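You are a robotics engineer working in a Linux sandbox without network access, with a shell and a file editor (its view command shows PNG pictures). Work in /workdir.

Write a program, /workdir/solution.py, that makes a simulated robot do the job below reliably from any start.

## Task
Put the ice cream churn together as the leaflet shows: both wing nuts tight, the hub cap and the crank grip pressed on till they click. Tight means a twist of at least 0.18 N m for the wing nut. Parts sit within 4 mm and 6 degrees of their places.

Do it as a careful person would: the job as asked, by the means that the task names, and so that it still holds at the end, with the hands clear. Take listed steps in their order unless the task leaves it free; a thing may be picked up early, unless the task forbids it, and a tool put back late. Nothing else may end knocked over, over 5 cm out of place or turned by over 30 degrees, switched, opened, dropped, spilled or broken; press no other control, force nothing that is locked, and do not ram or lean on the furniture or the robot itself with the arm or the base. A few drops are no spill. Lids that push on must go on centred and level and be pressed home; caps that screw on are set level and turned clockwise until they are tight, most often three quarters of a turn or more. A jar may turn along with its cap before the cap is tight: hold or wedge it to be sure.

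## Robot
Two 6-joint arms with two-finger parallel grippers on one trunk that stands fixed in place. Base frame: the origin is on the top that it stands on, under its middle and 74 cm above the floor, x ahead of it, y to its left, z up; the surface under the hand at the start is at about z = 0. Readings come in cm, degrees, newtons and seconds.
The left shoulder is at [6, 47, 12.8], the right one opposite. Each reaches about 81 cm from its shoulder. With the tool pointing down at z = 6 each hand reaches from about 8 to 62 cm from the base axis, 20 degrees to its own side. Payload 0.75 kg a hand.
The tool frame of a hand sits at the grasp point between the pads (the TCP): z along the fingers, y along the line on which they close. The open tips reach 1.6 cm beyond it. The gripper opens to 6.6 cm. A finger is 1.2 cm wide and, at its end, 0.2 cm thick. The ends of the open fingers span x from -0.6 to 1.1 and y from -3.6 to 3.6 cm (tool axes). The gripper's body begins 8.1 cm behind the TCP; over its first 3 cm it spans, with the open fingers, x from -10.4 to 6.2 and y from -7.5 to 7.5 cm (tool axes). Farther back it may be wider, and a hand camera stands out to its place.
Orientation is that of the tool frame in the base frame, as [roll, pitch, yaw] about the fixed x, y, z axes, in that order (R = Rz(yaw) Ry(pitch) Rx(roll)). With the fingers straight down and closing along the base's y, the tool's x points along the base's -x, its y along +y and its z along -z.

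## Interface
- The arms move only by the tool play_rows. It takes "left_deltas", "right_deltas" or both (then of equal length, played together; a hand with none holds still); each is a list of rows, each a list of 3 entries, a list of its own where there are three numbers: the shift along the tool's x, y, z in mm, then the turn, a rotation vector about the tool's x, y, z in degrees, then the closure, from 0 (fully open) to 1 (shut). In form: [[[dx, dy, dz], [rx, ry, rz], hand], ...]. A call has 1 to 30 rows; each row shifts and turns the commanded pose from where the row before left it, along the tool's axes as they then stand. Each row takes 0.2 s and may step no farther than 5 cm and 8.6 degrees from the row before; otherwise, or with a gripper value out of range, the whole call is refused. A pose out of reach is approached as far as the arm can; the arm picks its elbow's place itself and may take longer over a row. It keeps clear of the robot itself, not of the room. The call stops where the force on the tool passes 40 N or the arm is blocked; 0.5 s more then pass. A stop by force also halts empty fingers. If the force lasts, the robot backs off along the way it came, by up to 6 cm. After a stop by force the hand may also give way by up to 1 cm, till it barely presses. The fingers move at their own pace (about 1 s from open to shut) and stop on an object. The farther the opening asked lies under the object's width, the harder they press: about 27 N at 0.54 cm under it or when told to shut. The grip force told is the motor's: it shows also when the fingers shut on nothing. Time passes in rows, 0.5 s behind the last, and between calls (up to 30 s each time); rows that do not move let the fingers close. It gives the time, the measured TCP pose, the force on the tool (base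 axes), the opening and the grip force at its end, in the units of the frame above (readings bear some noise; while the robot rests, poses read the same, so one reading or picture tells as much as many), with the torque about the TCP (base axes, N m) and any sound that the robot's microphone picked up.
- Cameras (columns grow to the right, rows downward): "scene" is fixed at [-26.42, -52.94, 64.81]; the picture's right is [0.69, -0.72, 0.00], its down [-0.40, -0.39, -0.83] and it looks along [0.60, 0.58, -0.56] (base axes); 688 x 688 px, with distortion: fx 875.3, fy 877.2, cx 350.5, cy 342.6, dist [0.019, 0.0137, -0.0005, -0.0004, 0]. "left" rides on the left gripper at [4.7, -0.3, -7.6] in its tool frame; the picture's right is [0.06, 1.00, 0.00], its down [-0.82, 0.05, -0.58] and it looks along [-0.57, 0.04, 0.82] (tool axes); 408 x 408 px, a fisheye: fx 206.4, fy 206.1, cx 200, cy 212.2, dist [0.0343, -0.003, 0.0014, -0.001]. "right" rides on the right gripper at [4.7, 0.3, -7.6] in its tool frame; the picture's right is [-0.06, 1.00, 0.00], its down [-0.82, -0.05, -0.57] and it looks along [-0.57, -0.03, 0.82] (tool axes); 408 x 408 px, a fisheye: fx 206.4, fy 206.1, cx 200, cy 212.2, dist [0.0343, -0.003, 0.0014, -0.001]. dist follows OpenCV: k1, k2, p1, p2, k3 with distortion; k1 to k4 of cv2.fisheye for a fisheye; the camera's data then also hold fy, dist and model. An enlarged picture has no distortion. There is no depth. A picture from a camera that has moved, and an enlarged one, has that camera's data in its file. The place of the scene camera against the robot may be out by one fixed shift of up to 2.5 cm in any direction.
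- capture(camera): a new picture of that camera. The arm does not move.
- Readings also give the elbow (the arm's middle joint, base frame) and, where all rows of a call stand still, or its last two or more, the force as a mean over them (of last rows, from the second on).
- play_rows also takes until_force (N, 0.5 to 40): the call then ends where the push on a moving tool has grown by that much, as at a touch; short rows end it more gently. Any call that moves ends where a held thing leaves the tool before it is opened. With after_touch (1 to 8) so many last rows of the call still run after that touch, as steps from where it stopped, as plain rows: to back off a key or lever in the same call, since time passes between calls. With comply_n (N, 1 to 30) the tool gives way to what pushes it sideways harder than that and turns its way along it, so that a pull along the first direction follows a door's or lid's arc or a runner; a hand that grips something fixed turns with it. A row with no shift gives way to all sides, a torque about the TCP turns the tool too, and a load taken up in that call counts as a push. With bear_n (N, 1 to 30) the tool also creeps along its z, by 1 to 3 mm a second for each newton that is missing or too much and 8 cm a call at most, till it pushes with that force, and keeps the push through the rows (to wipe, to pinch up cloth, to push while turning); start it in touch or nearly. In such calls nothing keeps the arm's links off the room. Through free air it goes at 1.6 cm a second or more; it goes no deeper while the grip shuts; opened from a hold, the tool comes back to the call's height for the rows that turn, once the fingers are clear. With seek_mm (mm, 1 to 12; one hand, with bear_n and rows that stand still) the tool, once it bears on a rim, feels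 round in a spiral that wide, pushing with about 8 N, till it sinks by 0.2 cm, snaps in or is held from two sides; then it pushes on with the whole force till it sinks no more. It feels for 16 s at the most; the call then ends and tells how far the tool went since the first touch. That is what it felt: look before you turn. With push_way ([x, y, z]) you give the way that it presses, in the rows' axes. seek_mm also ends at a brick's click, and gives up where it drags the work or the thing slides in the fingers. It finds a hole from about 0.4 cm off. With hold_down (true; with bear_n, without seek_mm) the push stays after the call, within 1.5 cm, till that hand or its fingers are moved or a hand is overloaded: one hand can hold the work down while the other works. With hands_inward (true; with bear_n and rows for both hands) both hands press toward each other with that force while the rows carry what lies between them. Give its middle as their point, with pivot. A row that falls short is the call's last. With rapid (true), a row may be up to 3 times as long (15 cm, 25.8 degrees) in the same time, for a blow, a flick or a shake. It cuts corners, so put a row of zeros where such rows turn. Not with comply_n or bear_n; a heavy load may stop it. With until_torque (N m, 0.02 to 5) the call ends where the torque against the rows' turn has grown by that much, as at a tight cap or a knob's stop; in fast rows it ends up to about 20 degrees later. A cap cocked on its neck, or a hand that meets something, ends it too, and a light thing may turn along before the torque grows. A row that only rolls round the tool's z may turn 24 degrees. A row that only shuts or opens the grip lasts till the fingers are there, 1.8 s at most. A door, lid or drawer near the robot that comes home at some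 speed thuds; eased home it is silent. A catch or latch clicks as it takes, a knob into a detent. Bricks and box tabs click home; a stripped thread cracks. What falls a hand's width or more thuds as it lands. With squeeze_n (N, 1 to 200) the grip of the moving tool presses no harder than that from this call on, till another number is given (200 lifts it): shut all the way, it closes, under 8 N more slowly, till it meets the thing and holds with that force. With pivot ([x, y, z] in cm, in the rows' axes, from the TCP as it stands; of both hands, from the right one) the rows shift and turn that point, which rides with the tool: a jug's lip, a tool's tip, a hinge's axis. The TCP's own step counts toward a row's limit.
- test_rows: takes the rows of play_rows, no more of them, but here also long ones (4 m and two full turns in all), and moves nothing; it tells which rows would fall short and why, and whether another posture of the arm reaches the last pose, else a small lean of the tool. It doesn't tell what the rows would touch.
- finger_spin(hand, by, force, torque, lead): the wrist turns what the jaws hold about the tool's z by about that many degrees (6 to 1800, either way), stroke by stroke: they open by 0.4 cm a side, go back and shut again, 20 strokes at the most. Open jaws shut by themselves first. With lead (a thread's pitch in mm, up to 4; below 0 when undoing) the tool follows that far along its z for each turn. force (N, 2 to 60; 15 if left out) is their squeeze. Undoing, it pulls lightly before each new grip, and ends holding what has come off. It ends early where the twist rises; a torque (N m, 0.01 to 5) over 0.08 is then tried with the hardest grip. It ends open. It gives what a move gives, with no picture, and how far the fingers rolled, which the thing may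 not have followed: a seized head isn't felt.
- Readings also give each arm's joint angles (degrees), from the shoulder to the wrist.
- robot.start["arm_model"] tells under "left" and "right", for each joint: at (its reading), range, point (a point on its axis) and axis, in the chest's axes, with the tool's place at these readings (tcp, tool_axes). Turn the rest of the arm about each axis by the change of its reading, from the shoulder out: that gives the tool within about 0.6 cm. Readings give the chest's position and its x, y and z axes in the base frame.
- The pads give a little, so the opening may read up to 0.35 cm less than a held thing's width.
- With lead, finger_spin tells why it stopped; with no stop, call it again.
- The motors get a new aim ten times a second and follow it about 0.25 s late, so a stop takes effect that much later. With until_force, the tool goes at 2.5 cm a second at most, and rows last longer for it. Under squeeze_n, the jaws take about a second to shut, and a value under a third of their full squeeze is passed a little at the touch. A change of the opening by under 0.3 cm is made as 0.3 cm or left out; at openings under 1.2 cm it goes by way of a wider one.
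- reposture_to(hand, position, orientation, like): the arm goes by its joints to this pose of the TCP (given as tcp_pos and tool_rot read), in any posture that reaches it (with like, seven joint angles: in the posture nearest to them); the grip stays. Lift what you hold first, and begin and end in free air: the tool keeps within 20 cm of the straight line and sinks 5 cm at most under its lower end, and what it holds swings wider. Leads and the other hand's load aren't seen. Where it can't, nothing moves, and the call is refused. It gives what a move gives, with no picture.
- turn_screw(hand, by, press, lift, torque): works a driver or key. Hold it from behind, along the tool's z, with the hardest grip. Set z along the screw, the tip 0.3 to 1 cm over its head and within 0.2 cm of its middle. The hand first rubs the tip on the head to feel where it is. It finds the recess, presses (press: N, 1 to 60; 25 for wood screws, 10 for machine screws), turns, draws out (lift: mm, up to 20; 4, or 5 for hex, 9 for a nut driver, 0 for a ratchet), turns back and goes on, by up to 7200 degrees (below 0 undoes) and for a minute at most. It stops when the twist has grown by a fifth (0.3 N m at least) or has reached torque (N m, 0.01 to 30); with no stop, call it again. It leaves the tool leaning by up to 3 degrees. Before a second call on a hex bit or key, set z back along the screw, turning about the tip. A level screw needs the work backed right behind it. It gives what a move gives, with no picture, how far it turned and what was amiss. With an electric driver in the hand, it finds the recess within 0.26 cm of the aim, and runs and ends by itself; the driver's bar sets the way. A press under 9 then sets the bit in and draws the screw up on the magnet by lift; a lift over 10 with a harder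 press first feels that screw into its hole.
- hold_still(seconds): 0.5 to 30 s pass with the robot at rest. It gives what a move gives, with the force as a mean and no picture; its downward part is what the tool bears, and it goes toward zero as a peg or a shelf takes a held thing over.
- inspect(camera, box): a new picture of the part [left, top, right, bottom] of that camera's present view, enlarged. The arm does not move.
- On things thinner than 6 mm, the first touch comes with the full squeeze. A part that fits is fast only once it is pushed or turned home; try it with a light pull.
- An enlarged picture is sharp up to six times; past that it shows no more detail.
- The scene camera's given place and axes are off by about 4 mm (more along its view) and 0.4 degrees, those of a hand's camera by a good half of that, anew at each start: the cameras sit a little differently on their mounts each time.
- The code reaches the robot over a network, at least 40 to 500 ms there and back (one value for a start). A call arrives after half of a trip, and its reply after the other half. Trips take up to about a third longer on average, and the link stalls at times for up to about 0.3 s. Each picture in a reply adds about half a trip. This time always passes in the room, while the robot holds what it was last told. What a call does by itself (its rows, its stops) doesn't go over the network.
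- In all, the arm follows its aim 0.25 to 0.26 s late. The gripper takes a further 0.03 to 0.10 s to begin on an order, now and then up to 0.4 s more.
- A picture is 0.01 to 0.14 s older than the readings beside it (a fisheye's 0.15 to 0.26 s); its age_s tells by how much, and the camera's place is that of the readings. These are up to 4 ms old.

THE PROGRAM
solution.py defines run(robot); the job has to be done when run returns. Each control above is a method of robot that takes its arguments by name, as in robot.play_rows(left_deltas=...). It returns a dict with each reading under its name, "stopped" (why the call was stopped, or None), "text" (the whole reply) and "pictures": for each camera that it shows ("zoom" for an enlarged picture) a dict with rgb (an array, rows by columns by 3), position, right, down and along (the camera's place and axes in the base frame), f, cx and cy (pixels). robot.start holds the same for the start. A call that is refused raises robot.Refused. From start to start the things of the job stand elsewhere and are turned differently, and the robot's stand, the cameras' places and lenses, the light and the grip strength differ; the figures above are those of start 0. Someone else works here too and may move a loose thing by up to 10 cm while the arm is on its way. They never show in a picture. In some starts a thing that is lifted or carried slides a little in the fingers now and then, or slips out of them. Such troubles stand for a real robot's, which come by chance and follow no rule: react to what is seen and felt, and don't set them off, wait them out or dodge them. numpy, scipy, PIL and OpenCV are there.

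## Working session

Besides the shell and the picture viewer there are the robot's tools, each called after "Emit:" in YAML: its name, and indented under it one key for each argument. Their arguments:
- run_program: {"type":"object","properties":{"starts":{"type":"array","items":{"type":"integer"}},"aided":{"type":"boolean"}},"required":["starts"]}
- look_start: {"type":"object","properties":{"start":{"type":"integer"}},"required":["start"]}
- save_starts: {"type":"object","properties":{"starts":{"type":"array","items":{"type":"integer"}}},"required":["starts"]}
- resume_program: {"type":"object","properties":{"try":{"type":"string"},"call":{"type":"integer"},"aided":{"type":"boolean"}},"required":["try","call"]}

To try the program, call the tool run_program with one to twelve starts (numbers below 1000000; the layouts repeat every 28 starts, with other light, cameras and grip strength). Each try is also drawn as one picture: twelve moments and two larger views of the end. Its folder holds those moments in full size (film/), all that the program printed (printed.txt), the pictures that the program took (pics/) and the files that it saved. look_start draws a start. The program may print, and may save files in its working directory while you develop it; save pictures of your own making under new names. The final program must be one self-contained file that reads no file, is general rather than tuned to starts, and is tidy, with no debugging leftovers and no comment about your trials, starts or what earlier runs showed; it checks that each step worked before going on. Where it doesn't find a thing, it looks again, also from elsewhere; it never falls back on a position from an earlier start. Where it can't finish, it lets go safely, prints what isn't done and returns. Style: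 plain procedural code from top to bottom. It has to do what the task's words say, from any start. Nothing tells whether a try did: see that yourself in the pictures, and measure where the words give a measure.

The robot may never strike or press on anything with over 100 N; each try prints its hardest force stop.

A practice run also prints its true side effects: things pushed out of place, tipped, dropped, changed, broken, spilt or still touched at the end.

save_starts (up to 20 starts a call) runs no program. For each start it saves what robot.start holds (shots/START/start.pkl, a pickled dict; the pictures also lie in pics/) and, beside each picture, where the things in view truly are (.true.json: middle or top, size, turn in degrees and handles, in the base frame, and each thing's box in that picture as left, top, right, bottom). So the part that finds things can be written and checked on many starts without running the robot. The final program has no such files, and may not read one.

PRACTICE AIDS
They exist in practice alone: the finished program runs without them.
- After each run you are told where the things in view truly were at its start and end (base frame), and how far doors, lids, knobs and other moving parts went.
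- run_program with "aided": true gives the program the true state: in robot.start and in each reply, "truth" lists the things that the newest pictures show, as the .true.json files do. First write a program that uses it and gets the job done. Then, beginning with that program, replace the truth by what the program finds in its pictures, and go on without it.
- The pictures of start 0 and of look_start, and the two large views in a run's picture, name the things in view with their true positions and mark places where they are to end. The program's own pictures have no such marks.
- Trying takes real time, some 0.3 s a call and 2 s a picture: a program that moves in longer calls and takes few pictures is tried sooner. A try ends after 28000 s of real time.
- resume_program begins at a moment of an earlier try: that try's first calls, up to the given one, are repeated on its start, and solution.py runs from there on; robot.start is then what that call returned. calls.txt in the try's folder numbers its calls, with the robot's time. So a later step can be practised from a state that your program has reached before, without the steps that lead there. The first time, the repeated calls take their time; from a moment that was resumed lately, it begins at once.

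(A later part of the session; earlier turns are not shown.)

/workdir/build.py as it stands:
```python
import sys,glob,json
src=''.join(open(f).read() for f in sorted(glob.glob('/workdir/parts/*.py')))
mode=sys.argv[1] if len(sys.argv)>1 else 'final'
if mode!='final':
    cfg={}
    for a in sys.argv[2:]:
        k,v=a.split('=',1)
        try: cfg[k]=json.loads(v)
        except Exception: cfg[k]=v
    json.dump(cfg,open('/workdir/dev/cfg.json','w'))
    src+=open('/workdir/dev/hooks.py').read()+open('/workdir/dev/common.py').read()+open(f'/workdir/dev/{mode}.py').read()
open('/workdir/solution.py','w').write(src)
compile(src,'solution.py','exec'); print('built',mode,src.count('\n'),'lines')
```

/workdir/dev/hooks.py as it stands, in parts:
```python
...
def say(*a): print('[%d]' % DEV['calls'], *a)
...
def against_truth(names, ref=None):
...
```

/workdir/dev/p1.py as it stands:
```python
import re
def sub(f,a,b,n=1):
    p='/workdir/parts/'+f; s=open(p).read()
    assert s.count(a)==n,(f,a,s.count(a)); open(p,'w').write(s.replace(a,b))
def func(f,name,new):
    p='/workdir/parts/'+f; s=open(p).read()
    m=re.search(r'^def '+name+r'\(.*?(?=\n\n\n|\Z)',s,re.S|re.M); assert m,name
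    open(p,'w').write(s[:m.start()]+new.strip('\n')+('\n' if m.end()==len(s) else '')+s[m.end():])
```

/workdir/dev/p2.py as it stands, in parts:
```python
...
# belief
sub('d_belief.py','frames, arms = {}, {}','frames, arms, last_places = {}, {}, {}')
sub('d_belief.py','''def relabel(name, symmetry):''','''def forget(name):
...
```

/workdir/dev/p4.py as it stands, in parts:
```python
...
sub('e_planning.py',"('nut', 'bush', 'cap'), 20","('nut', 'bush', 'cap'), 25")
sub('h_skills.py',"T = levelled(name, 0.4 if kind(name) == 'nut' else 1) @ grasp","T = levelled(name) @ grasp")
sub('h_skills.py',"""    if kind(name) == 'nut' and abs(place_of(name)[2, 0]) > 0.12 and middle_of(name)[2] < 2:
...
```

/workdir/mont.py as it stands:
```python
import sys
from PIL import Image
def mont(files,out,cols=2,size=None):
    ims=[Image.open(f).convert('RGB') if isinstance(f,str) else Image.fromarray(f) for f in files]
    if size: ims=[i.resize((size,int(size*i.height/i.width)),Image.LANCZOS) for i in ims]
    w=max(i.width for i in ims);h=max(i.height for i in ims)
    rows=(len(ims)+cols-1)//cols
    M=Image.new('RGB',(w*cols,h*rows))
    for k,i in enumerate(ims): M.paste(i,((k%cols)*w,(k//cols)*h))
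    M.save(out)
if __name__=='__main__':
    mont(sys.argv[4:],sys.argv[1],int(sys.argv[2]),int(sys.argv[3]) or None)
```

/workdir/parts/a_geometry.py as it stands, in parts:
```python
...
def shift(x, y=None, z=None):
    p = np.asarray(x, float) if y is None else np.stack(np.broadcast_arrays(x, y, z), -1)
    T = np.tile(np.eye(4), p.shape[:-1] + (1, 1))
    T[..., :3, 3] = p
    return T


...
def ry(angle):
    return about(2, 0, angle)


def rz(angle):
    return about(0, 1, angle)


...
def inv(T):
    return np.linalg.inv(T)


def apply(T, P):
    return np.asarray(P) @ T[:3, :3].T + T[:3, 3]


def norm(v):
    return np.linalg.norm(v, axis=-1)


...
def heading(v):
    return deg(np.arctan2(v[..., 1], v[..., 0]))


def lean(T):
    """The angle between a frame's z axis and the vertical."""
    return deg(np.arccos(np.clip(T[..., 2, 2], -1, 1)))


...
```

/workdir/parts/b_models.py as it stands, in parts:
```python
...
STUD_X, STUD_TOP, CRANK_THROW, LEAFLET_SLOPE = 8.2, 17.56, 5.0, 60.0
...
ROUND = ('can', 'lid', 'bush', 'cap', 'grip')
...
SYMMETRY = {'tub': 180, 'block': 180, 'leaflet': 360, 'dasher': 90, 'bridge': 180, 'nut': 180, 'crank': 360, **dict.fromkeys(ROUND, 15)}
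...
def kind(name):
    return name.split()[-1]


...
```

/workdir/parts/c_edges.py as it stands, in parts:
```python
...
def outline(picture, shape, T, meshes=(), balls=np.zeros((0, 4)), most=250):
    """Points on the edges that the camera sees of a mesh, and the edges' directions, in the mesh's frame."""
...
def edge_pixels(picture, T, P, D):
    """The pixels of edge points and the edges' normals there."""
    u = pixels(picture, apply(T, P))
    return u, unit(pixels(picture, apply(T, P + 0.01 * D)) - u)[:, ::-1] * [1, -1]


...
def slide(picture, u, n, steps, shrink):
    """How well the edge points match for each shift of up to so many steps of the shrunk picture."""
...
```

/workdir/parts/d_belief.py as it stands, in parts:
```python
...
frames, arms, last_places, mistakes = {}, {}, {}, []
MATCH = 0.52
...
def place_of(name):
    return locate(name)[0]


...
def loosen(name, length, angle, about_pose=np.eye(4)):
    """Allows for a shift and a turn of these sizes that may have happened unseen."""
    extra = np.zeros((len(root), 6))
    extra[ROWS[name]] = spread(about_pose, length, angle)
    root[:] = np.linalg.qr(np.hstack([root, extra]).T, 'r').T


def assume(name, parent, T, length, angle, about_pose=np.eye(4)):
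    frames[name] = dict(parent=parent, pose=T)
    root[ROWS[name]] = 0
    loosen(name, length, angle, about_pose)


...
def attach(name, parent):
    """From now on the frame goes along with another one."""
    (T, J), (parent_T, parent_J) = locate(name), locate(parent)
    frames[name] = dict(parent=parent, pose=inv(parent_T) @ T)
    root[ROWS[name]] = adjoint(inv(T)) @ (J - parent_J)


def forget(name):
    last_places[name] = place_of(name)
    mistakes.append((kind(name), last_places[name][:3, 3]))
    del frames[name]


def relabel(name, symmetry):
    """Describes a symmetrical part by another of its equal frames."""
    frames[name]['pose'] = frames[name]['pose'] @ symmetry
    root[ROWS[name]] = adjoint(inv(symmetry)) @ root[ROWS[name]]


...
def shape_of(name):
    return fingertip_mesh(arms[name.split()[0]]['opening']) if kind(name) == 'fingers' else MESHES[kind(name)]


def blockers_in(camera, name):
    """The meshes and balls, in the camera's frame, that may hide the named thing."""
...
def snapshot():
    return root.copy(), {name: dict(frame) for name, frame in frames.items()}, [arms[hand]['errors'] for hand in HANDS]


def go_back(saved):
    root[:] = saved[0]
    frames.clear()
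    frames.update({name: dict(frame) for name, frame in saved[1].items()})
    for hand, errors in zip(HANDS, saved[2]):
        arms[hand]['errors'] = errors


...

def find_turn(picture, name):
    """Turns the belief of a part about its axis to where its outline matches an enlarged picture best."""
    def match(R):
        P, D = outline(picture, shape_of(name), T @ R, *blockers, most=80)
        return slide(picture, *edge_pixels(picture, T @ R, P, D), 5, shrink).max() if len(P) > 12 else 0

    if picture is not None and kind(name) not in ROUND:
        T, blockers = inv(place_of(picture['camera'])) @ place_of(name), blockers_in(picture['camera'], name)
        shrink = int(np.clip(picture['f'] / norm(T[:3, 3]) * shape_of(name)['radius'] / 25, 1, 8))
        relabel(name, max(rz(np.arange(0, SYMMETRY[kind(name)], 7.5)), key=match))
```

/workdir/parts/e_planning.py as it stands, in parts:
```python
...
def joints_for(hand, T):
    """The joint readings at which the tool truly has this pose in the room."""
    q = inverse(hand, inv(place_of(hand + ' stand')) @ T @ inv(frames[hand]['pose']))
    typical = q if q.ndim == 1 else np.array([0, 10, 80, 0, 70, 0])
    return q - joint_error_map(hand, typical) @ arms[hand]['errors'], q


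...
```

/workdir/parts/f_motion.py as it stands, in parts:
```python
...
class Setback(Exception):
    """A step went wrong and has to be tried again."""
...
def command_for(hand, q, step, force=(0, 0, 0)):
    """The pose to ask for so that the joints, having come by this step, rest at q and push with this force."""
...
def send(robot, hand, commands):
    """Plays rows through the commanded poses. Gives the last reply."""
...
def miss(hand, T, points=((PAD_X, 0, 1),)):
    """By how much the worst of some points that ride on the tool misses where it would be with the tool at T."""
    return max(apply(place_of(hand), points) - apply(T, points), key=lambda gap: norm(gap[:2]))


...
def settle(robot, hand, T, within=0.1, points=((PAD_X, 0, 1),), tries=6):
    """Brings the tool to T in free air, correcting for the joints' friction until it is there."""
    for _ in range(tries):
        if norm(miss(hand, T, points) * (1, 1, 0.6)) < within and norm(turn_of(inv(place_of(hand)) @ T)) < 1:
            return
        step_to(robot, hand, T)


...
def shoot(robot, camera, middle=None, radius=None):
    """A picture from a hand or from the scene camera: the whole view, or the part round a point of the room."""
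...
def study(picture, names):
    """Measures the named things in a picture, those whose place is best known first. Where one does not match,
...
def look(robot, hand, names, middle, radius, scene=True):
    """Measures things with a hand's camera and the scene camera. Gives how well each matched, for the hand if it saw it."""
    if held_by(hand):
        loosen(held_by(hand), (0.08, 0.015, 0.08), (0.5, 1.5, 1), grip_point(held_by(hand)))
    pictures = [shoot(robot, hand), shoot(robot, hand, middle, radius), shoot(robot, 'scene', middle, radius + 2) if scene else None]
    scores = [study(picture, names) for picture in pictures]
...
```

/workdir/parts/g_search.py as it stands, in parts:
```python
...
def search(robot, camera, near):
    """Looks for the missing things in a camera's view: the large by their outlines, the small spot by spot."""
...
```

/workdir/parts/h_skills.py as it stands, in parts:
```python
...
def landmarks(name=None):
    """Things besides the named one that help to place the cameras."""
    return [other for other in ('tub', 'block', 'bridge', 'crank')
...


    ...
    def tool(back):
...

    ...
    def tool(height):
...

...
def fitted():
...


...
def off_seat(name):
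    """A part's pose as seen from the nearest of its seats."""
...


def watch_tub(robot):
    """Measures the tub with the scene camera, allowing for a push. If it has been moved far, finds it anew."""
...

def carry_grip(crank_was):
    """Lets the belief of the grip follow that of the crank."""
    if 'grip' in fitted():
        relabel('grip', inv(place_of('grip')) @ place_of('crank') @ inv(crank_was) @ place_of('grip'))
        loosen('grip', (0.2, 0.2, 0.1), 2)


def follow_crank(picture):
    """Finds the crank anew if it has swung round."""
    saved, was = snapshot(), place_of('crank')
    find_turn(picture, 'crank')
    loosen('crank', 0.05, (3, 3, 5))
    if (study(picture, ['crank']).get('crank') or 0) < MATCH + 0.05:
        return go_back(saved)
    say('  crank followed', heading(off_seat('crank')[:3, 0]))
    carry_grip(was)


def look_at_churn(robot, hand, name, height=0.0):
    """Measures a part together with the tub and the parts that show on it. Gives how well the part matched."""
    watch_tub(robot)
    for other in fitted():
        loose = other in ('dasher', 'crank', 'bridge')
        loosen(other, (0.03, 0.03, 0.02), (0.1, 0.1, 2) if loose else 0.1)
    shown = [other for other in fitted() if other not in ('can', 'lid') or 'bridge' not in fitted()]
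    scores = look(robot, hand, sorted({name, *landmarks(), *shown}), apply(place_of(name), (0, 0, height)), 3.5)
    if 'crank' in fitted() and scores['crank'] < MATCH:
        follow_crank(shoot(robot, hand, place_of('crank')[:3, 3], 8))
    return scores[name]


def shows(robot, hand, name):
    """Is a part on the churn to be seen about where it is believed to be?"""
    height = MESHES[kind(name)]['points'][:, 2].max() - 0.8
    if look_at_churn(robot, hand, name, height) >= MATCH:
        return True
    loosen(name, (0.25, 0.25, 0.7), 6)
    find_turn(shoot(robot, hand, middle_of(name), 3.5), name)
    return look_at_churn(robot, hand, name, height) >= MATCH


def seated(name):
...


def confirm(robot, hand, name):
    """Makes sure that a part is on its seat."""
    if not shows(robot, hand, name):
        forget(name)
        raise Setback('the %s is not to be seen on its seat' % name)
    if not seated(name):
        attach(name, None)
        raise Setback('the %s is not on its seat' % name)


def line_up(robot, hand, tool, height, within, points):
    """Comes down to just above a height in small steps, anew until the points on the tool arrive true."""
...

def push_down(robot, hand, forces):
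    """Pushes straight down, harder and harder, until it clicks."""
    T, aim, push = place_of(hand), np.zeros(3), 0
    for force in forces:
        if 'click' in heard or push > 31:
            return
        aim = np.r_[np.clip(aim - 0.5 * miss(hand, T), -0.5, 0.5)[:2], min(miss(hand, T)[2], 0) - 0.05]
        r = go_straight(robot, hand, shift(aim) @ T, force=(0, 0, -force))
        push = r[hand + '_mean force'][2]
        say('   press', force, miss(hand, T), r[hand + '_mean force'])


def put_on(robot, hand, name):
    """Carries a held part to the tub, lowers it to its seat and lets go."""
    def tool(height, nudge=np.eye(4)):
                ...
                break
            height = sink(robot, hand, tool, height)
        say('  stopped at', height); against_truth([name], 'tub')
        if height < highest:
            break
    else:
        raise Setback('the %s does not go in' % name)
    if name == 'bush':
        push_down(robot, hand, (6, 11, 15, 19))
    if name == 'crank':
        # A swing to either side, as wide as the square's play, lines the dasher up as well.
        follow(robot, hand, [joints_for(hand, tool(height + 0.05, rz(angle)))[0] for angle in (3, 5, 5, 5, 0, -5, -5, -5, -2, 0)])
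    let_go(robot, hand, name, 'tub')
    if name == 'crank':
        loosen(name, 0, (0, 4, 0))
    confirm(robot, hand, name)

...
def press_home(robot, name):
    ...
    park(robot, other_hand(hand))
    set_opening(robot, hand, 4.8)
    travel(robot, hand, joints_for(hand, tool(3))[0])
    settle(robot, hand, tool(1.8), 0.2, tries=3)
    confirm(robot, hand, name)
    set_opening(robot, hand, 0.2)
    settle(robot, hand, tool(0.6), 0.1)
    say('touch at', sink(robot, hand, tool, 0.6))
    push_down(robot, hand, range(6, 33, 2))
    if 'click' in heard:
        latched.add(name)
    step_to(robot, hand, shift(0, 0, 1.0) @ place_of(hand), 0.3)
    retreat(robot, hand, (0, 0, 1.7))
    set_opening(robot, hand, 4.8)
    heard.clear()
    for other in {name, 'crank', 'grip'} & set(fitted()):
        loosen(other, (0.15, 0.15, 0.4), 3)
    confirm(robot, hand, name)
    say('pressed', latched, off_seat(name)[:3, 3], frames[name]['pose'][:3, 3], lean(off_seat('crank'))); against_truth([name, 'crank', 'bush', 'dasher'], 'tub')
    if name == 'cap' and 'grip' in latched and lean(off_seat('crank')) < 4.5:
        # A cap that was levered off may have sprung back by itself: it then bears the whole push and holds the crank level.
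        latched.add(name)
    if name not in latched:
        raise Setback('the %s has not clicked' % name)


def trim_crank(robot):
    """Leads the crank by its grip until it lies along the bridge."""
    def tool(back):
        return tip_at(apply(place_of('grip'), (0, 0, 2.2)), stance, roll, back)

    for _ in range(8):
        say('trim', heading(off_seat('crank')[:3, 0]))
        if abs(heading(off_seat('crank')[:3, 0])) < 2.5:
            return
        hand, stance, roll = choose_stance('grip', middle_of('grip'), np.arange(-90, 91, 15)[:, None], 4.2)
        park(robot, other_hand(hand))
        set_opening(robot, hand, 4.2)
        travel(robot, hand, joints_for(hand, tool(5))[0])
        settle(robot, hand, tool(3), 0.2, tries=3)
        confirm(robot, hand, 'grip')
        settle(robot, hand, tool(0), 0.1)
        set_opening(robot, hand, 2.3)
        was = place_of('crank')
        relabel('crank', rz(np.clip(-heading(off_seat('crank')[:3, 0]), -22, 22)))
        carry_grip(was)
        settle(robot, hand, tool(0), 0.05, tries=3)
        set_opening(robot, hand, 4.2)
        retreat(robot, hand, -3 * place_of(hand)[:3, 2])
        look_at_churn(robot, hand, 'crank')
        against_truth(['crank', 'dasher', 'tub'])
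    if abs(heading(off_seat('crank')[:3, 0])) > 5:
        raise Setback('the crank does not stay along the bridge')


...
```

```bash
cd /workdir; d=$(ls -d runs/* | tail -1); echo $d; grep -v "  pic" $d/log.txt | cut -c1-150
```

```text
runs/037_start56
[881] stance right (np.float64(121.31019639302437), 6) 90
[888]   seated? grip [-0.01  0.01  0.26] lean 0.6 turn -2.1
[894]    sink 0.00 [-0.02 -0.02  0.11] 2.19
[895]    sink -0.25 [-0.05  0.    0.15] 3.3
[895] touch at -0.09877359134313224
[896]    press 6 [ 0.05 -0.07 -0.12] [0.65, 1.26, 5.53]
[897]    press 8 [ 0.05 -0.1  -0.16] [1.16, 2.56, 6.73]
[898]    press 10 [ 0.05 -0.11 -0.19] [-1.07, -7.92, 12.44]
[899]    press 12 [ 0.06 -0.07 -0.2 ] [-0.56, -6.36, 15.76]
[900]    press 14 [ 0.07 -0.06 -0.21] [-1.43, -8.79, 15.54]
[901]    press 16 [ 0.07 -0.11 -0.29] [1.27, 2.0, 15.25]
[902] play_rows stopped: None ['heard: snap'] {}
[902]    press 18 [ 0.06 -0.09 -0.34] [-0.91, -6.66, 19.02]
[909]   seated? grip [ 0.07 -0.11 -0.75] lean 13.1 turn -0.5
Setback with the grip: the grip is not on its seat.
[909] plan grip left tilt 20 None
[931] play_rows stopped: None ['heard: pop'] {}
[950]    lined [-0.28 -0.07  0.09]
[954]    lined [-0.22  0.01  0.44]
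[958]    lined [-0.13  0.    0.22]
[959]    sink 1.80 [-0.02 -0.01  0.11] 2.13
[960]    sink 1.20 [-0.02  0.02  0.15] 3.16
[961]    sink 0.60 [ 0.04 -0.09  0.36] 5.53
[961]   stopped at 0.9637319829254151
[961]    truth grip [16.2, -0.7, 22.3] yaw -137.0 tilt 10 | belief-truth [ 0.12 -0.17 -0.11] yaw -59 tilt 11.3
[973]   seated? grip [ 0.27  0.17 -1.01] lean 15.5 turn 6.2
Setback with the grip: the grip is not on its seat.
[973] plan grip right tilt 20 None
[1004]    lined [0.03 0.   0.14]
[1005]    sink 1.80 [-0.04  0.02  0.08] 1.97
[1006]    sink 1.20 [-0.11  0.02  0.08] 2.15
[1007]    sink 0.60 [-0.16  0.05 -0.09] 0.96
[1008]    sink -0.00 [-0.19  0.05  0.24] 2.71
[1008]   stopped at 0.23901727827635688
[1008]    truth grip [16.0, -0.7, 21.5] yaw -123.0 tilt 10 | belief-truth [-0.09  0.02 -0.04] yaw 102 tilt 10.9
[1010] play_rows stopped: None ['heard: thud, thud'] {}
Setback with the grip: the grip is not to be seen on its seat.
[1053]   recognise scene [11.2 -2.   0.5] grip 0.00
[1054]   recognise scene [8.4 0.4 0.5] grip 0.00
[1055]   recognise scene [7.6 4.  0.5] grip 0.00
[1056]   recognise scene [ 16.  -13.2   0.5] grip 0.00
[1057]   recognise scene [ 34.8 -47.2   0.5] grip 0.00
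[1058]   recognise scene [ 32.  -49.6   0.5] grip 0.00
[1059]   recognise scene [ 34.8 -52.    0.5] grip 0.00
[1060]   recognise scene [ 22.  -55.6   0.5] grip 0.00
[1061]   recognise scene [ 26.  -56.    0.5] grip 0.00
[1062]   recognise scene [ 33.2 -55.2   0.5] grip 0.00
[1063]   recognise scene [ 37.2 -54.8   0.5] grip 0.00
[1064]   recognise scene [ 25.6 -61.2   0.5] grip 0.00
[1065]   recognise scene [ 39.6 -59.2   0.5] grip 0.00
[1066]   recognise scene [ 49.2 -54.4   0.5] grip 0.00
[1067]   recognise scene [ 36.4 -61.2   0.5] grip 0.00
[1068]   recognise scene [  5.6 -65.6   0.5] grip 0.00
[1069]   recognise scene [14.  64.4  0.5] grip 0.00
[1070]   recognise scene [ 37.2 -65.2   0.5] grip 0.00
[1075]   recognise right camera [ 7.6 -0.4  0.5] grip 0.74
Setback with the grip: no grasp leads the grip to its place.
[1079]   recognise scene [8.4 0.4 0.5] grip 0.00
[1080]   recognise scene [11.2 -2.   0.5] grip 0.00
[1081]   recognise scene [7.6 4.  0.5] grip 0.00
[1082]   recognise scene [ 16.  -13.2   0.5] grip 0.00
[1083]   recognise scene [ 30.4 -48.4   0.5] grip 0.00
[1084]   recognise scene [ 34.  -48.4   0.5] grip 0.00
[1085]   recognise scene [ 25.6 -54.4   0.5] grip 0.00
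[1086]   recognise scene [ 22.  -55.6   0.5] grip 0.00
[1087]   recognise scene [ 34.8 -52.    0.5] grip 0.00
[1088]   recognise scene [ 33.2 -55.2   0.5] grip 0.00
[1089]   recognise scene [ 26.4 -58.    0.5] grip 0.00
[1090]   recognise scene [ 23.2 -59.6   0.5] grip 0.00
[1091]   recognise scene [ 37.2 -54.8   0.5] grip 0.00
[1092]   recognise scene [ 26.8 -61.6   0.5] grip 0.00
[1093]   recognise scene [  5.6 -65.6   0.5] grip 0.00
[1094]   recognise scene [ 39.6 -59.2   0.5] grip 0.00
[1095]   recognise scene [ 36.  -61.2   0.5] grip 0.00
[1096]   recognise scene [ 49.2 -54.4   0.5] grip 0.00
[1101]   recognise right camera [ 7.6 -0.4  0.5] grip 0.72
Setback with the grip: no grasp leads the grip to its place.
[1105]   recognise scene [8.4 0.  0.5] grip 0.00
[1106]   recognise scene [7.6 3.6 0.5] grip 0.00
[1107]   recognise scene [11.6 -1.6  0.5] grip 0.00
[1108]   recognise scene [6.8 7.2 0.5] grip 0.00
[1109]   recognise scene [ 16.  -13.2   0.5] grip 0.00
[1110]   recognise scene [ 30.8 -49.6   0.5] grip 0.00
[1111]   recognise scene [ 34.  -48.    0.5] grip 0.00
[1112]   recognise scene [ 25.6 -54.4   0.5] grip 0.00
[1113]   recognise scene [ 22.  -55.6   0.5] grip 0.00
[1114]   recognise scene [ 34.8 -52.    0.5] grip 0.00
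[1115]   recognise scene [ 33.2 -55.2   0.5] grip 0.00
[1116]   recognise scene [ 26.4 -58.    0.5] grip 0.00
[1117]   recognise scene [ 23.2 -59.6   0.5] grip 0.00
[1118]   recognise scene [ 37.2 -54.8   0.5] grip 0.00
[1119]   recognise scene [ 26.8 -61.6   0.5] grip 0.00
[1120]   recognise scene [  5.6 -65.6   0.5] grip 0.00
[1121]   recognise scene [ 3.6 65.2  0.5] grip 0.00
[1122]   recognise scene [ 36.  -61.2   0.5] grip 0.00
[1127]   recognise right camera [ 7.6 -0.4  0.5] grip 0.72
Setback with the grip: no grasp leads the grip to its place.
[1131]   recognise scene [8.4 0.  0.5] grip 0.00
[1132]   recognise scene [7.6 3.6 0.5] grip 0.00
[1133]   recognise scene [11.6 -1.6  0.5] grip 0.00
[1134]   recognise scene [6.8 7.2 0.5] grip 0.00
[1135]   recognise scene [ 16.  -13.2   0.5] grip 0.00
[1136]   recognise scene [ 33.2 -48.    0.5] grip 0.00
[1137]   recognise scene [ 22.  -55.6   0.5] grip 0.00
[1138]   recognise scene [ 34.8 -52.    0.5] grip 0.00
[1139]   recognise scene [ 26.  -56.    0.5] grip 0.00
[1140]   recognise scene [ 33.2 -55.2   0.5] grip 0.00
[1141]   recognise scene [ 37.2 -54.8   0.5] grip 0.00
[1142]   recognise scene [ 25.6 -60.8   0.5] grip 0.00
[1143]   recognise scene [  5.6 -65.6   0.5] grip 0.00
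[1144]   recognise scene [ 28.8 -62.4   0.5] grip 0.00
[1145]   recognise scene [ 36.  -61.2   0.5] grip 0.00
[1146]   recognise scene [ 49.2 -54.4   0.5] grip 0.00
[1147]   recognise scene [ 7.2 68.8  0.5] grip 0.00
[1148]   recognise scene [12.  69.2  0.5] grip 0.00
[1153]   recognise right camera [ 7.6 -0.4  0.5] grip 0.73
Setback with the grip: no grasp leads the grip to its place.
[1157]   recognise scene [8.4 0.4 0.5] grip 0.00
[1158]   recognise scene [11.2 -2.   0.5] grip 0.00
[1159]   recognise scene [7.6 4.  0.5] grip 0.00
[1160]   recognise scene [ 16.  -13.2   0.5] grip 0.00
[1161]   recognise scene [ 33.6 -48.4   0.5] grip 0.00
[1162]   recognise scene [ 22.  -55.6   0.5] grip 0.00
[1163]   recognise scene [ 34.8 -52.    0.5] grip 0.00
[1164]   recognise scene [ 26.  -56.    0.5] grip 0.00
[1165]   recognise scene [ 33.2 -55.2   0.5] grip 0.00
[1166]   recognise scene [ 23.6 -59.6   0.5] grip 0.00
[1167]   recognise scene [ 37.2 -54.8   0.5] grip 0.00
[1168]   recognise scene [ 26.8 -61.2   0.5] grip 0.00
[1169]   recognise scene [  5.6 -65.6   0.5] grip 0.00
[1170]   recognise scene [ 3.6 65.2  0.5] grip 0.00
[1171]   recognise scene [ 36.  -61.2   0.5] grip 0.00
[1172]   recognise scene [ 49.2 -54.4   0.5] grip 0.00
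[1173]   recognise scene [ 52.8 -53.2   0.5] grip 0.00
[1174]   recognise scene [ 9.6 69.2  0.5] grip 0.00
[1179]   recognise right camera [ 7.6 -0.4  0.5] grip 0.72
Setback with the grip: no grasp leads the grip to its place.
[1181] == checkpoint end sim 1514 s, real 1430 s
```

```bash
cd /workdir; grep -E "^\[(88[0-9]|90[0-9])\].*  pic" runs/037_start56/log.txt | cut -c1-170; ls runs/037_start56/looks | head -12 | tr '\n' ' '; python - <<'E'
import mont,glob
f=sorted(glob.glob('/workdir/runs/037_start56/looks/*.jpg'))[:10]
mont.mont([f[i] for i in (1,2,3,6,7,8)],'pics/a.png',3,520)
E
```

```text
[885]   pic 1 scene f4662 tub 0.70
[888]   pic 2 right camera f206 tub 0.78 bridge 0.80 block 0.75 crank 0.67 grip 0.51 first nut 0.73 bush 0.59 cap 0.66
[888]   pic 3 right camera f628 tub 0.62 bridge 0.72 crank 0.73 grip 0.60 first nut 0.65 bush 0.76 cap 0.78
[888]   pic 4 scene f5568 tub 0.76 bridge 0.84 crank 0.77 grip 0.70 first nut 0.75 bush 0.81 second nut 0.81 cap 0.77
[906]   pic 5 scene f4662 tub 0.70
[909]   pic 6 right camera f206 tub 0.77 bridge 0.79 block 0.75 first nut 0.73 bush 0.61 cap 0.67 crank 0.64 grip 0.50
[909]   pic 7 right camera f637 tub 0.66 bridge 0.66 first nut 0.64 bush 0.74 cap 0.76 crank 0.65 grip 0.58
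[909]   pic 8 scene f5604 tub 0.75 bridge 0.84 first nut 0.74 bush 0.82 grip 0.67 cap 0.76 second nut 0.80 crank 0.42
001.jpg 002.jpg 003.jpg 004.jpg 005.jpg 006.jpg 007.jpg 008.jpg 009.jpg 010.jpg 011.jpg 012.jpg 
```

View /workdir/pics/a.png

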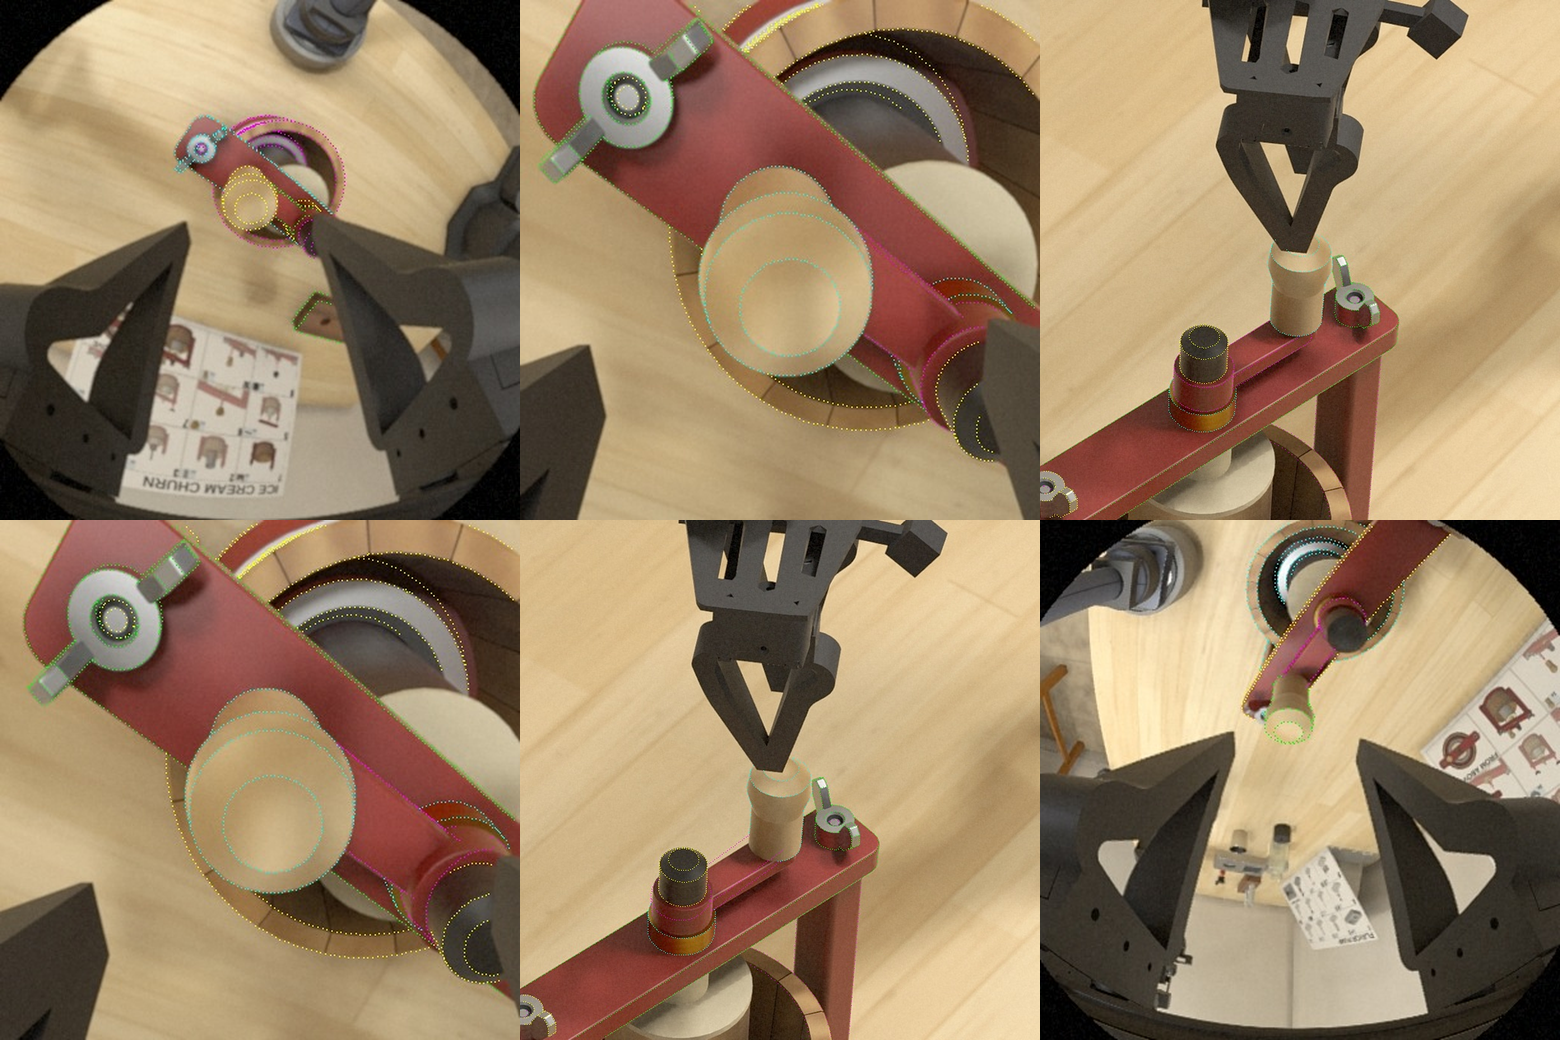

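```bash
cd /workdir; cat > /tmp/p.py <<'E'
import sys; sys.path.insert(0,'/workdir/dev')
from p1 import *
func('d_belief.py','find_turn','''
def find_turn(picture, name, axis=np.eye(4), period=None):
    """Turns the belief of a part about its own axis, or another in its frame, to where its outline matches best."""
    def match(R):
        P, D = outline(picture, shape_of(name), T @ R, *blockers, most=80)
        return slide(picture, *edge_pixels(picture, T @ R, P, D), 5, shrink).max() if len(P) > 12 else 0

    if picture is not None and (period or kind(name) not in ROUND):
        T, blockers = inv(place_of(picture['camera'])) @ place_of(name), blockers_in(picture['camera'], name)
        shrink = int(np.clip(picture['f'] / norm(T[:3, 3]) * shape_of(name)['radius'] / 25, 1, 8))
        relabel(name, max(axis @ rz(np.arange(0, period or SYMMETRY[kind(name)], 7.5)) @ inv(axis), key=match))
''')
func('h_skills.py','carry_grip','''
def crank_axis(name):
    """The upright axis that the crank swings round, in a part's frame."""
    return inv(place_of(name)) @ shift(place_of('crank')[:3, 3])
''')
func('h_skills.py','follow_crank','''
def follow_crank(picture, name):
    """Finds the crank, or the grip on it, anew if it has swung round. Gives how well it then matches."""
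    saved = snapshot()
    find_turn(picture, name, crank_axis(name), 360)
    loosen(name, (0.05, 0.05, 0.1), (1, 1, 5), crank_axis(name))
    score = study(picture, [name]).get(name) or 0
    say('  crank followed', name, score)
    return score if score > MATCH + 0.05 else go_back(saved) or 0
''')
func('h_skills.py','look_at_churn','''
def look_at_churn(robot, hand, name, height=0.0):
    """Measures a part together with the tub and the parts that show on it. Gives how well the part matched."""
    watch_tub(robot)
    for other in fitted():
        loose = other in ('dasher', 'crank', 'bridge')
        loosen(other, (0.03, 0.03, 0.02), (0.1, 0.1, 2) if loose else 0.1)
    shown = [other for other in fitted() if other not in ('can', 'lid') or 'bridge' not in fitted()]
    pointer = 'grip' if 'grip' in fitted() else 'crank'
    if pointer == 'grip':
        loosen('grip', 0, (0, 0, 2), crank_axis('grip'))
    scores = look(robot, hand, sorted({name, *landmarks(), *shown}), apply(place_of(name), (0, 0, height)), 3.5)
    for camera in (hand, 'scene'):
        if pointer in fitted() and scores[pointer] < MATCH:
            scores[pointer] = follow_crank(shoot(robot, camera, place_of('crank')[:3, 3] + (0, 0, 1.5), 8), pointer)
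    if pointer == 'grip':
        # On its pin, the grip shows better than the crank itself where that points.
        hub = frames['crank']['pose'][:3, 3]
        throw = (frames['grip']['pose'][:3, 3] - hub) * (1, 1, 0)
        if abs(norm(throw) - CRANK_THROW) < 0.6:
            assume('crank', 'tub', shift(hub) @ rz(heading(throw)) @ ry(2.5), 0.02, 0.3)
    return scores[name]
''')
func('h_skills.py','confirm','''
def confirm(robot, hand, name):
    """Makes sure that a part is on its seat. One that has clicked is never taken for lost or loose."""
    if not shows(robot, hand, name):
        if name not in latched:
            forget(name)
        raise Setback('the %s is not to be seen on its seat' % name)
    if not seated(name) and name not in latched:
        attach(name, None)
        raise Setback('the %s is not on its seat' % name)
''')
sub('h_skills.py',"""    for other in {name, 'crank', 'grip'} & set(fitted()):
        loosen(other, (0.15, 0.15, 0.4), 3)
    confirm(robot, hand, name)
    say('pressed', latched, off_seat(name)[:3, 3], frames[name]['pose'][:3, 3], lean(off_seat('crank'))); against_truth([name, 'crank', 'bush', 'dasher'], 'tub')
    if name == 'cap' and 'grip' in latched and lean(off_seat('crank')) < 4.5:""","""    for other in {name, 'grip'} & set(fitted()):
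        loosen(other, (0.2, 0.2, 0.4), 3)
    confirm(robot, hand, name)
    say('pressed', latched, off_seat(name)[:3, 3], frames[name]['pose'][:3, 3], lean(frames[name]['pose'])); against_truth([name, 'crank', 'grip'], 'tub')
    if name == 'cap' and 'grip' in latched and lean(frames['grip']['pose']) < 4.8:""")
sub('h_skills.py',"""        was = place_of('crank')
        relabel('crank', rz(np.clip(-heading(off_seat('crank')[:3, 0]), -22, 22)))
        carry_grip(was)
        settle(robot, hand, tool(0), 0.05, tries=3)
""","""        swing, axis = rz(np.clip(-heading(off_seat('crank')[:3, 0]), -22, 22)), crank_axis('grip')
        relabel('grip', axis @ swing @ inv(axis))
        loosen('grip', (0.2, 0.2, 0.05), 1)
        settle(robot, hand, tool(0), 0.05, tries=3)
""")
sub('h_skills.py',"""        look_at_churn(robot, hand, 'crank')
""","""        confirm(robot, hand, 'grip')
""")
E
python /tmp/p.py;  python build.py xr resume=/workdir/runs/036_start56/ck_grip_on.pkl part=grip 'latched=["cap"]'
```

```text
built xr 2176 lines
```

Emit:
resume_program:
  try: "036_start56"
  call: 881
  aided: true

```text
start 56: the program ran to its end; ended at 1276 s after 59 calls; force stops 0; side effects: none; picture: runs/038_start56/film.png
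truly, at the start (base frame, cm): churn tub middle [18.2, 3.6, 8.8], turned -101.0 degrees; freezer can middle [18.9, 22.7, 5.8], turned 106.0 degrees; dasher middle [21.3, 32.6, 9.0], turned 75.0 degrees; can lid middle [32.7, 47.0, 1.2], turned 127.0 degrees; churn bridge middle [30.9, -17.5, 0.6], turned -90.0 degrees; brass bush middle [42.4, -5.4, 1.1], turned 62.0 degrees; churn crank middle [34.3, 7.0, 1.4], turned -81.0 degrees; wing nut middle [10.4, -13.3, 0.8], turned 101.0 degrees; wing nut middle [29.9, -31.1, 0.8], turned -150.0 degrees; hub cap middle [46.0, -20.8, 0.9], turned 79.0 degrees; crank grip middle [30.8, -3.4, 1.2], turned 109.0 degrees; dasher block middle [36.8, 29.5, 1.2], turned -90.0 degrees; ice cream churn leaflet middle [56.8, 7.0, 13.3], turned -93.0 degrees; pump collar middle [32.8, -49.0, 1.7], turned -90.0 degrees
truly, at the end (base frame, cm): churn tub middle [18.2, 3.6, 8.8], turned -101.0 degrees; freezer can middle [18.2, 3.7, 7.6], turned 94.0 degrees; can lid middle [18.2, 3.7, 13.9], turned 54.0 degrees; churn bridge middle [18.2, 3.6, 16.2], turned -101.0 degrees; brass bush middle [18.2, 3.6, 16.8], turned 79.0 degrees; churn crank middle [17.8, 1.3, 19.1], turned -99.0 degrees; wing nut middle [16.7, -4.5, 17.8], turned 154.0 degrees; wing nut middle [19.8, 11.6, 17.8], turned 169.0 degrees; hub cap middle [18.2, 3.6, 20.1], turned 124.0 degrees; crank grip middle [17.4, -1.4, 20.5], turned -145.0 degrees; pump stand middle [27.3, -75.0, 1.5], turned -90.0 degrees; dosing cup middle [23.3, -56.0, 2.6], turned -90.0 degrees; square pump jar middle [34.8, -58.0, 5.3], turned -84.0 degrees; pump barrel middle [34.8, -89.0, 6.1], turned -90.0 degrees; pump collar middle [32.8, -49.0, 1.7], turned -90.0 degrees; pump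 plunger middle [34.8, -98.5, 6.0], turned -90.0 degrees
```

```bash
cd /workdir; d=$(ls -d runs/* | tail -1); echo $d; grep -v -E "  pic|recognise" $d/log.txt | cut -c1-150 | head -70
```

```text
runs/038_start56
[881] stance right (np.float64(121.31019639302437), 6) 90
[889]   seated? grip [0.   0.   0.29] lean 1.0 turn -1.6
[897]    sink 0.00 [0.05 0.02 0.11] 2.66
[898]    sink -0.25 [0.04 0.05 0.15] 3.27
[898] touch at -0.09888684949571314
[899]    press 6 [ 0.05 -0.07 -0.11] [1.14, 1.16, 4.34]
[900]    press 8 [ 0.05 -0.11 -0.18] [-0.86, -4.36, 8.86]
[901]    press 10 [ 0.06 -0.11 -0.2 ] [-0.85, -5.64, 13.62]
[902]    press 12 [ 0.07 -0.06 -0.19] [-0.01, -3.46, 17.45]
[903]    press 14 [ 0.1  -0.07 -0.25] [0.21, -3.3, 19.48]
[904]    press 16 [ 0.12 -0.09 -0.27] [-0.86, -6.43, 18.54]
[905] play_rows stopped: None ['heard: snap, pop'] {}
[905]    press 18 [ 0.09 -0.2  -0.44] [-0.09, -5.81, 23.3]
[912]   seated? grip [ 0.02  0.02 -0.08] lean 3.8 turn -1.6
[912] pressed {'grip'} [ 0.02  0.02 -0.08] [-4.91 -0.08 18.26] 6.037694217986721
[912]    truth grip [17.4, -1.5, 20.3] yaw -146.0 tilt 6 | belief-truth [-0.03  0.06  0.  ] yaw 34 tilt 6.0
[912]    truth crank [17.8, 1.3, 19.1] yaw -99.0 tilt 6 | belief-truth [-0.06  0.01  0.06] yaw -99 tilt 2.5
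[912]    truth grip [17.4, -1.5, 20.3] yaw -146.0 tilt 6 | belief-truth [-0.03  0.06  0.  ] yaw 34 tilt 6.0
[912] stance left (np.float64(-164.66033840331085), 0) -90
[923]   seated? cap [-0.02 -0.03 -0.04] lean 0.5 turn -1.0
[926]    sink 0.00 [ 0.05 -0.01 -0.04] 4.27
[927]    sink -0.25 [ 0.05 -0.02  0.2 ] 11.56
[927] touch at -0.046819646535610104
[928]    press 6 [-0.01  0.03 -0.  ] [1.7, -5.78, 11.02]
[929] play_rows stopped: None ['heard: snap'] {}
[929]    press 8 [ 0.    0.02 -0.  ] [0.13, -0.98, 15.77]
[936]   seated? cap [ 0.   -0.03 -0.04] lean 0.6 turn 0.6
[936] pressed {'grip', 'cap'} [ 0.   -0.03 -0.04] [ 0.07  0.07 19.26] 0.5984326956628268
[936]    truth cap [18.2, 3.6, 20.1] yaw 124.0 tilt 0 | belief-truth [-0.09  0.08  0.01] yaw 80 tilt 0.6
[936]    truth crank [17.8, 1.3, 19.1] yaw -99.0 tilt 2 | belief-truth [-0.06  0.02  0.07] yaw -99 tilt 2.5
[936]    truth grip [17.4, -1.4, 20.5] yaw -145.0 tilt 2 | belief-truth [-0.11  0.05  0.02] yaw 34 tilt 2.3
[936] trim 1.5615173333149168
[936] == checkpoint grip done sim 1263 s, real 99 s
[936]    truth grip [17.4, -1.4, 20.5] yaw -145.0 tilt 2 | belief-truth [-0.11  0.05  0.02] yaw 34 tilt 2.3
[940] == checkpoint end sim 1276 s, real 105 s
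```

```bash
cd /workdir; cat > /tmp/p.py <<'E'
import sys; sys.path.insert(0,'/workdir/dev')
from p1 import *
func('h_skills.py','push_down','''
def push_down(robot, hand, forces):
    """Pushes straight down, harder and harder, until it clicks."""
    T, aim, push = place_of(hand), np.zeros(3), 0
    downward = joints_for(hand, shift(0, 0, -0.3) @ T)[0] - arms[hand]['joints']
    for force in forces:
        if 'click' in heard or push > 31:
            return
        aim = np.r_[np.clip(aim - 0.4 * miss(hand, T), -0.5, 0.5)[:2], min(miss(hand, T)[2], 0) - 0.05]
        command = command_for(hand, joints_for(hand, shift(aim) @ T)[0], downward, (0, 0, -force))
        r = send(robot, hand, [command] * 3)
        push = r[hand + '_mean force'][2]
        say('   press', force, miss(hand, T), r[hand + '_mean force'])
''')
sub('h_skills.py',"range(6, 33, 2)","range(4, 35, 2)")
sub('h_skills.py',"push_down(robot, hand, (6, 11, 15, 19))","push_down(robot, hand, range(4, 20, 3))")
E
python /tmp/p.py;  python build.py xr resume=/workdir/runs/036_start56/ck_grip_on.pkl part=grip 'latched=["cap"]'
```

```text
built xr 2178 lines
```

Emit:
resume_program:
  try: "036_start56"
  call: 881
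  aided: true

```text
start 56: the program ran to its end; ended at 1286 s after 67 calls; force stops 0; side effects: none; picture: runs/039_start56/film.png
truly, at the start (base frame, cm): churn tub middle [18.2, 3.6, 8.8], turned -101.0 degrees; freezer can middle [18.9, 22.7, 5.8], turned 106.0 degrees; dasher middle [21.3, 32.6, 9.0], turned 75.0 degrees; can lid middle [32.7, 47.0, 1.2], turned 127.0 degrees; churn bridge middle [30.9, -17.5, 0.6], turned -90.0 degrees; brass bush middle [42.4, -5.4, 1.1], turned 62.0 degrees; churn crank middle [34.3, 7.0, 1.4], turned -81.0 degrees; wing nut middle [10.4, -13.3, 0.8], turned 101.0 degrees; wing nut middle [29.9, -31.1, 0.8], turned -150.0 degrees; hub cap middle [46.0, -20.8, 0.9], turned 79.0 degrees; crank grip middle [30.8, -3.4, 1.2], turned 109.0 degrees; dasher block middle [36.8, 29.5, 1.2], turned -90.0 degrees; ice cream churn leaflet middle [56.8, 7.0, 13.3], turned -93.0 degrees; pump collar middle [32.8, -49.0, 1.7], turned -90.0 degrees
truly, at the end (base frame, cm): churn tub middle [18.2, 3.6, 8.8], turned -101.0 degrees; freezer can middle [18.2, 3.6, 7.6], turned 94.0 degrees; can lid middle [18.2, 3.7, 13.9], turned 54.0 degrees; churn bridge middle [18.2, 3.6, 16.2], turned -101.0 degrees; brass bush middle [18.2, 3.6, 16.8], turned 79.0 degrees; churn crank middle [17.9, 1.3, 19.2], turned -99.0 degrees; wing nut middle [16.7, -4.5, 17.8], turned 154.0 degrees; wing nut middle [19.8, 11.6, 17.8], turned 169.0 degrees; hub cap middle [18.2, 3.7, 20.1], turned 123.0 degrees; crank grip middle [17.4, -1.3, 20.6], turned -144.0 degrees; pump stand middle [27.3, -75.0, 1.5], turned -90.0 degrees; dosing cup middle [23.3, -56.0, 2.6], turned -90.0 degrees; pump barrel middle [34.8, -89.0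, 6.1], turned -90.0 degrees; square pump jar middle [34.8, -58.0, 5.3], turned -84.0 degrees; pump collar middle [32.8, -49.0, 1.7], turned -90.0 degrees; pump plunger middle [34.8, -98.5, 6.0], turned -90.0 degrees
```

```bash
cd /workdir; d=$(ls -d runs/* | tail -1); echo $d; grep -v -E "  pic|recognise|truth" $d/log.txt | cut -c1-150 | head -70
```

```text
runs/039_start56
[881] stance right (np.float64(121.31019639302437), 6) 90
[888]   seated? grip [0.01 0.01 0.29] lean 1.0 turn -1.8
[894]    sink 0.00 [-0.05 -0.01  0.1 ] 2.87
[895]    sink -0.25 [-0.03  0.    0.22] 2.96
[895] touch at -0.0321330802084141
[896]    press 4 [-0.02 -0.11 -0.07] [0.56, 2.46, 1.3]
[897]    press 6 [-0.   -0.14 -0.16] [1.22, 3.41, 4.93]
[898]    press 8 [ 0.02 -0.16 -0.18] [0.16, 0.59, 4.06]
[899]    press 10 [ 0.06 -0.18 -0.2 ] [0.25, 0.02, 4.85]
[900]    press 12 [ 0.06 -0.19 -0.21] [-0.4, -1.68, 4.76]
[901]    press 14 [ 0.1  -0.23 -0.26] [-1.05, -4.69, 7.67]
[902]    press 16 [ 0.11 -0.22 -0.28] [-1.83, -6.81, 10.59]
[903]    press 18 [ 0.11 -0.21 -0.29] [-1.4, -7.0, 12.82]
[904]    press 20 [ 0.14 -0.24 -0.32] [-1.4, -7.37, 14.54]
[905]    press 22 [ 0.14 -0.23 -0.33] [0.4, -3.1, 19.33]
[906] play_rows stopped: None ['heard: pop'] {}
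[906]    press 24 [ 0.12 -0.36 -0.48] [-1.26, -7.37, 17.47]
[907] play_rows stopped: None ['heard: snap'] {}
[907]    press 26 [ 0.1  -0.39 -0.59] [0.58, -3.92, 25.05]
[914]   seated? grip [ 0.03  0.03 -0.1 ] lean 4.3 turn -1.7
[914] pressed {'grip'} [ 0.03  0.03 -0.1 ] [-4.91 -0.12 18.24] 6.4294347311835525
[914] stance left (np.float64(15.391656199271978), 0) 90
[924]   seated? cap [-0.03 -0.08  0.04] lean 0.6 turn 0.2
[928]    sink 0.00 [ 0.05 -0.02  0.06] 2.71
[929]    sink -0.25 [ 0.05 -0.01  0.28] 6.17
[929] touch at 0.033589248276221895
[930]    press 4 [-0.01  0.02 -0.  ] [1.11, -4.45, 4.98]
[931]    press 6 [-0.03  0.09 -0.02] [0.95, -5.89, 7.13]
[932]    press 8 [-0.03  0.1  -0.02] [1.05, -4.36, 8.48]
[933]    press 10 [-0.03  0.11 -0.03] [0.09, -2.2, 6.87]
[934]    press 12 [-0.04  0.12 -0.03] [-0.09, -2.09, 9.41]
[935]    press 14 [-0.03  0.12 -0.04] [0.58, -3.27, 10.1]
[936]    press 16 [-0.03  0.12 -0.05] [0.42, -2.75, 11.43]
[937] play_rows stopped: None ['heard: snap'] {}
[937]    press 18 [-0.05  0.07 -0.13] [-0.42, 0.38, 13.02]
[944]   seated? cap [ 0.05 -0.06 -0.06] lean 0.4 turn 0.9
[944] pressed {'grip', 'cap'} [ 0.05 -0.06 -0.06] [ 0.11  0.04 19.24] 0.4333246639112647
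[944] trim 1.706346197131022
[944] == checkpoint grip done sim 1273 s, real 132 s
[948] == checkpoint end sim 1286 s, real 137 s
```

```bash
cd /workdir; sed -i 's/range(4, 35, 2)/range(4, 43, 2)/; s/range(4, 20, 3)/range(4, 23, 3)/' parts/h_skills.py; python build.py xr; cat > dev/sum.py <<'E'
import sys,glob,re
for d in sorted(glob.glob('/workdir/runs/'+sys.argv[1]+'_*'),key=lambda d:int(d.split('start')[-1])):
    L=open(d+'/log.txt').read().split('\n'); print('==',d.split('/')[-1],'layout',int(d.split('start')[-1])%28)
    last=''
    for l in L:
        m=re.match(r'\[(\d+)\]',l)
        if m: last=m.group(1)
        if l.startswith('Setback') or 'Error' in l or 'followed' in l or 'tub anew' in l or 'tub pushed' in l: print('  ',last,l[:130])
    print('   sounds',[(re.match(r'\[(\d+)',l).group(1),re.search(r'heard: ([a-z, ]*)',l).group(1)) for l in L if 'heard:' in l])
    print('   plans',[l.split('plan ')[1].split(' [')[0].replace(' None','!').replace('tilt ','') for l in L if '] plan ' in l])
    print('   trim',[l.split()[-1][:5] for l in L if '] trim' in l], [l.split('|')[0].split('truth')[1] for l in L if 'truth grip' in l][-1:])
E
```

```text
built xr 2178 lines
```

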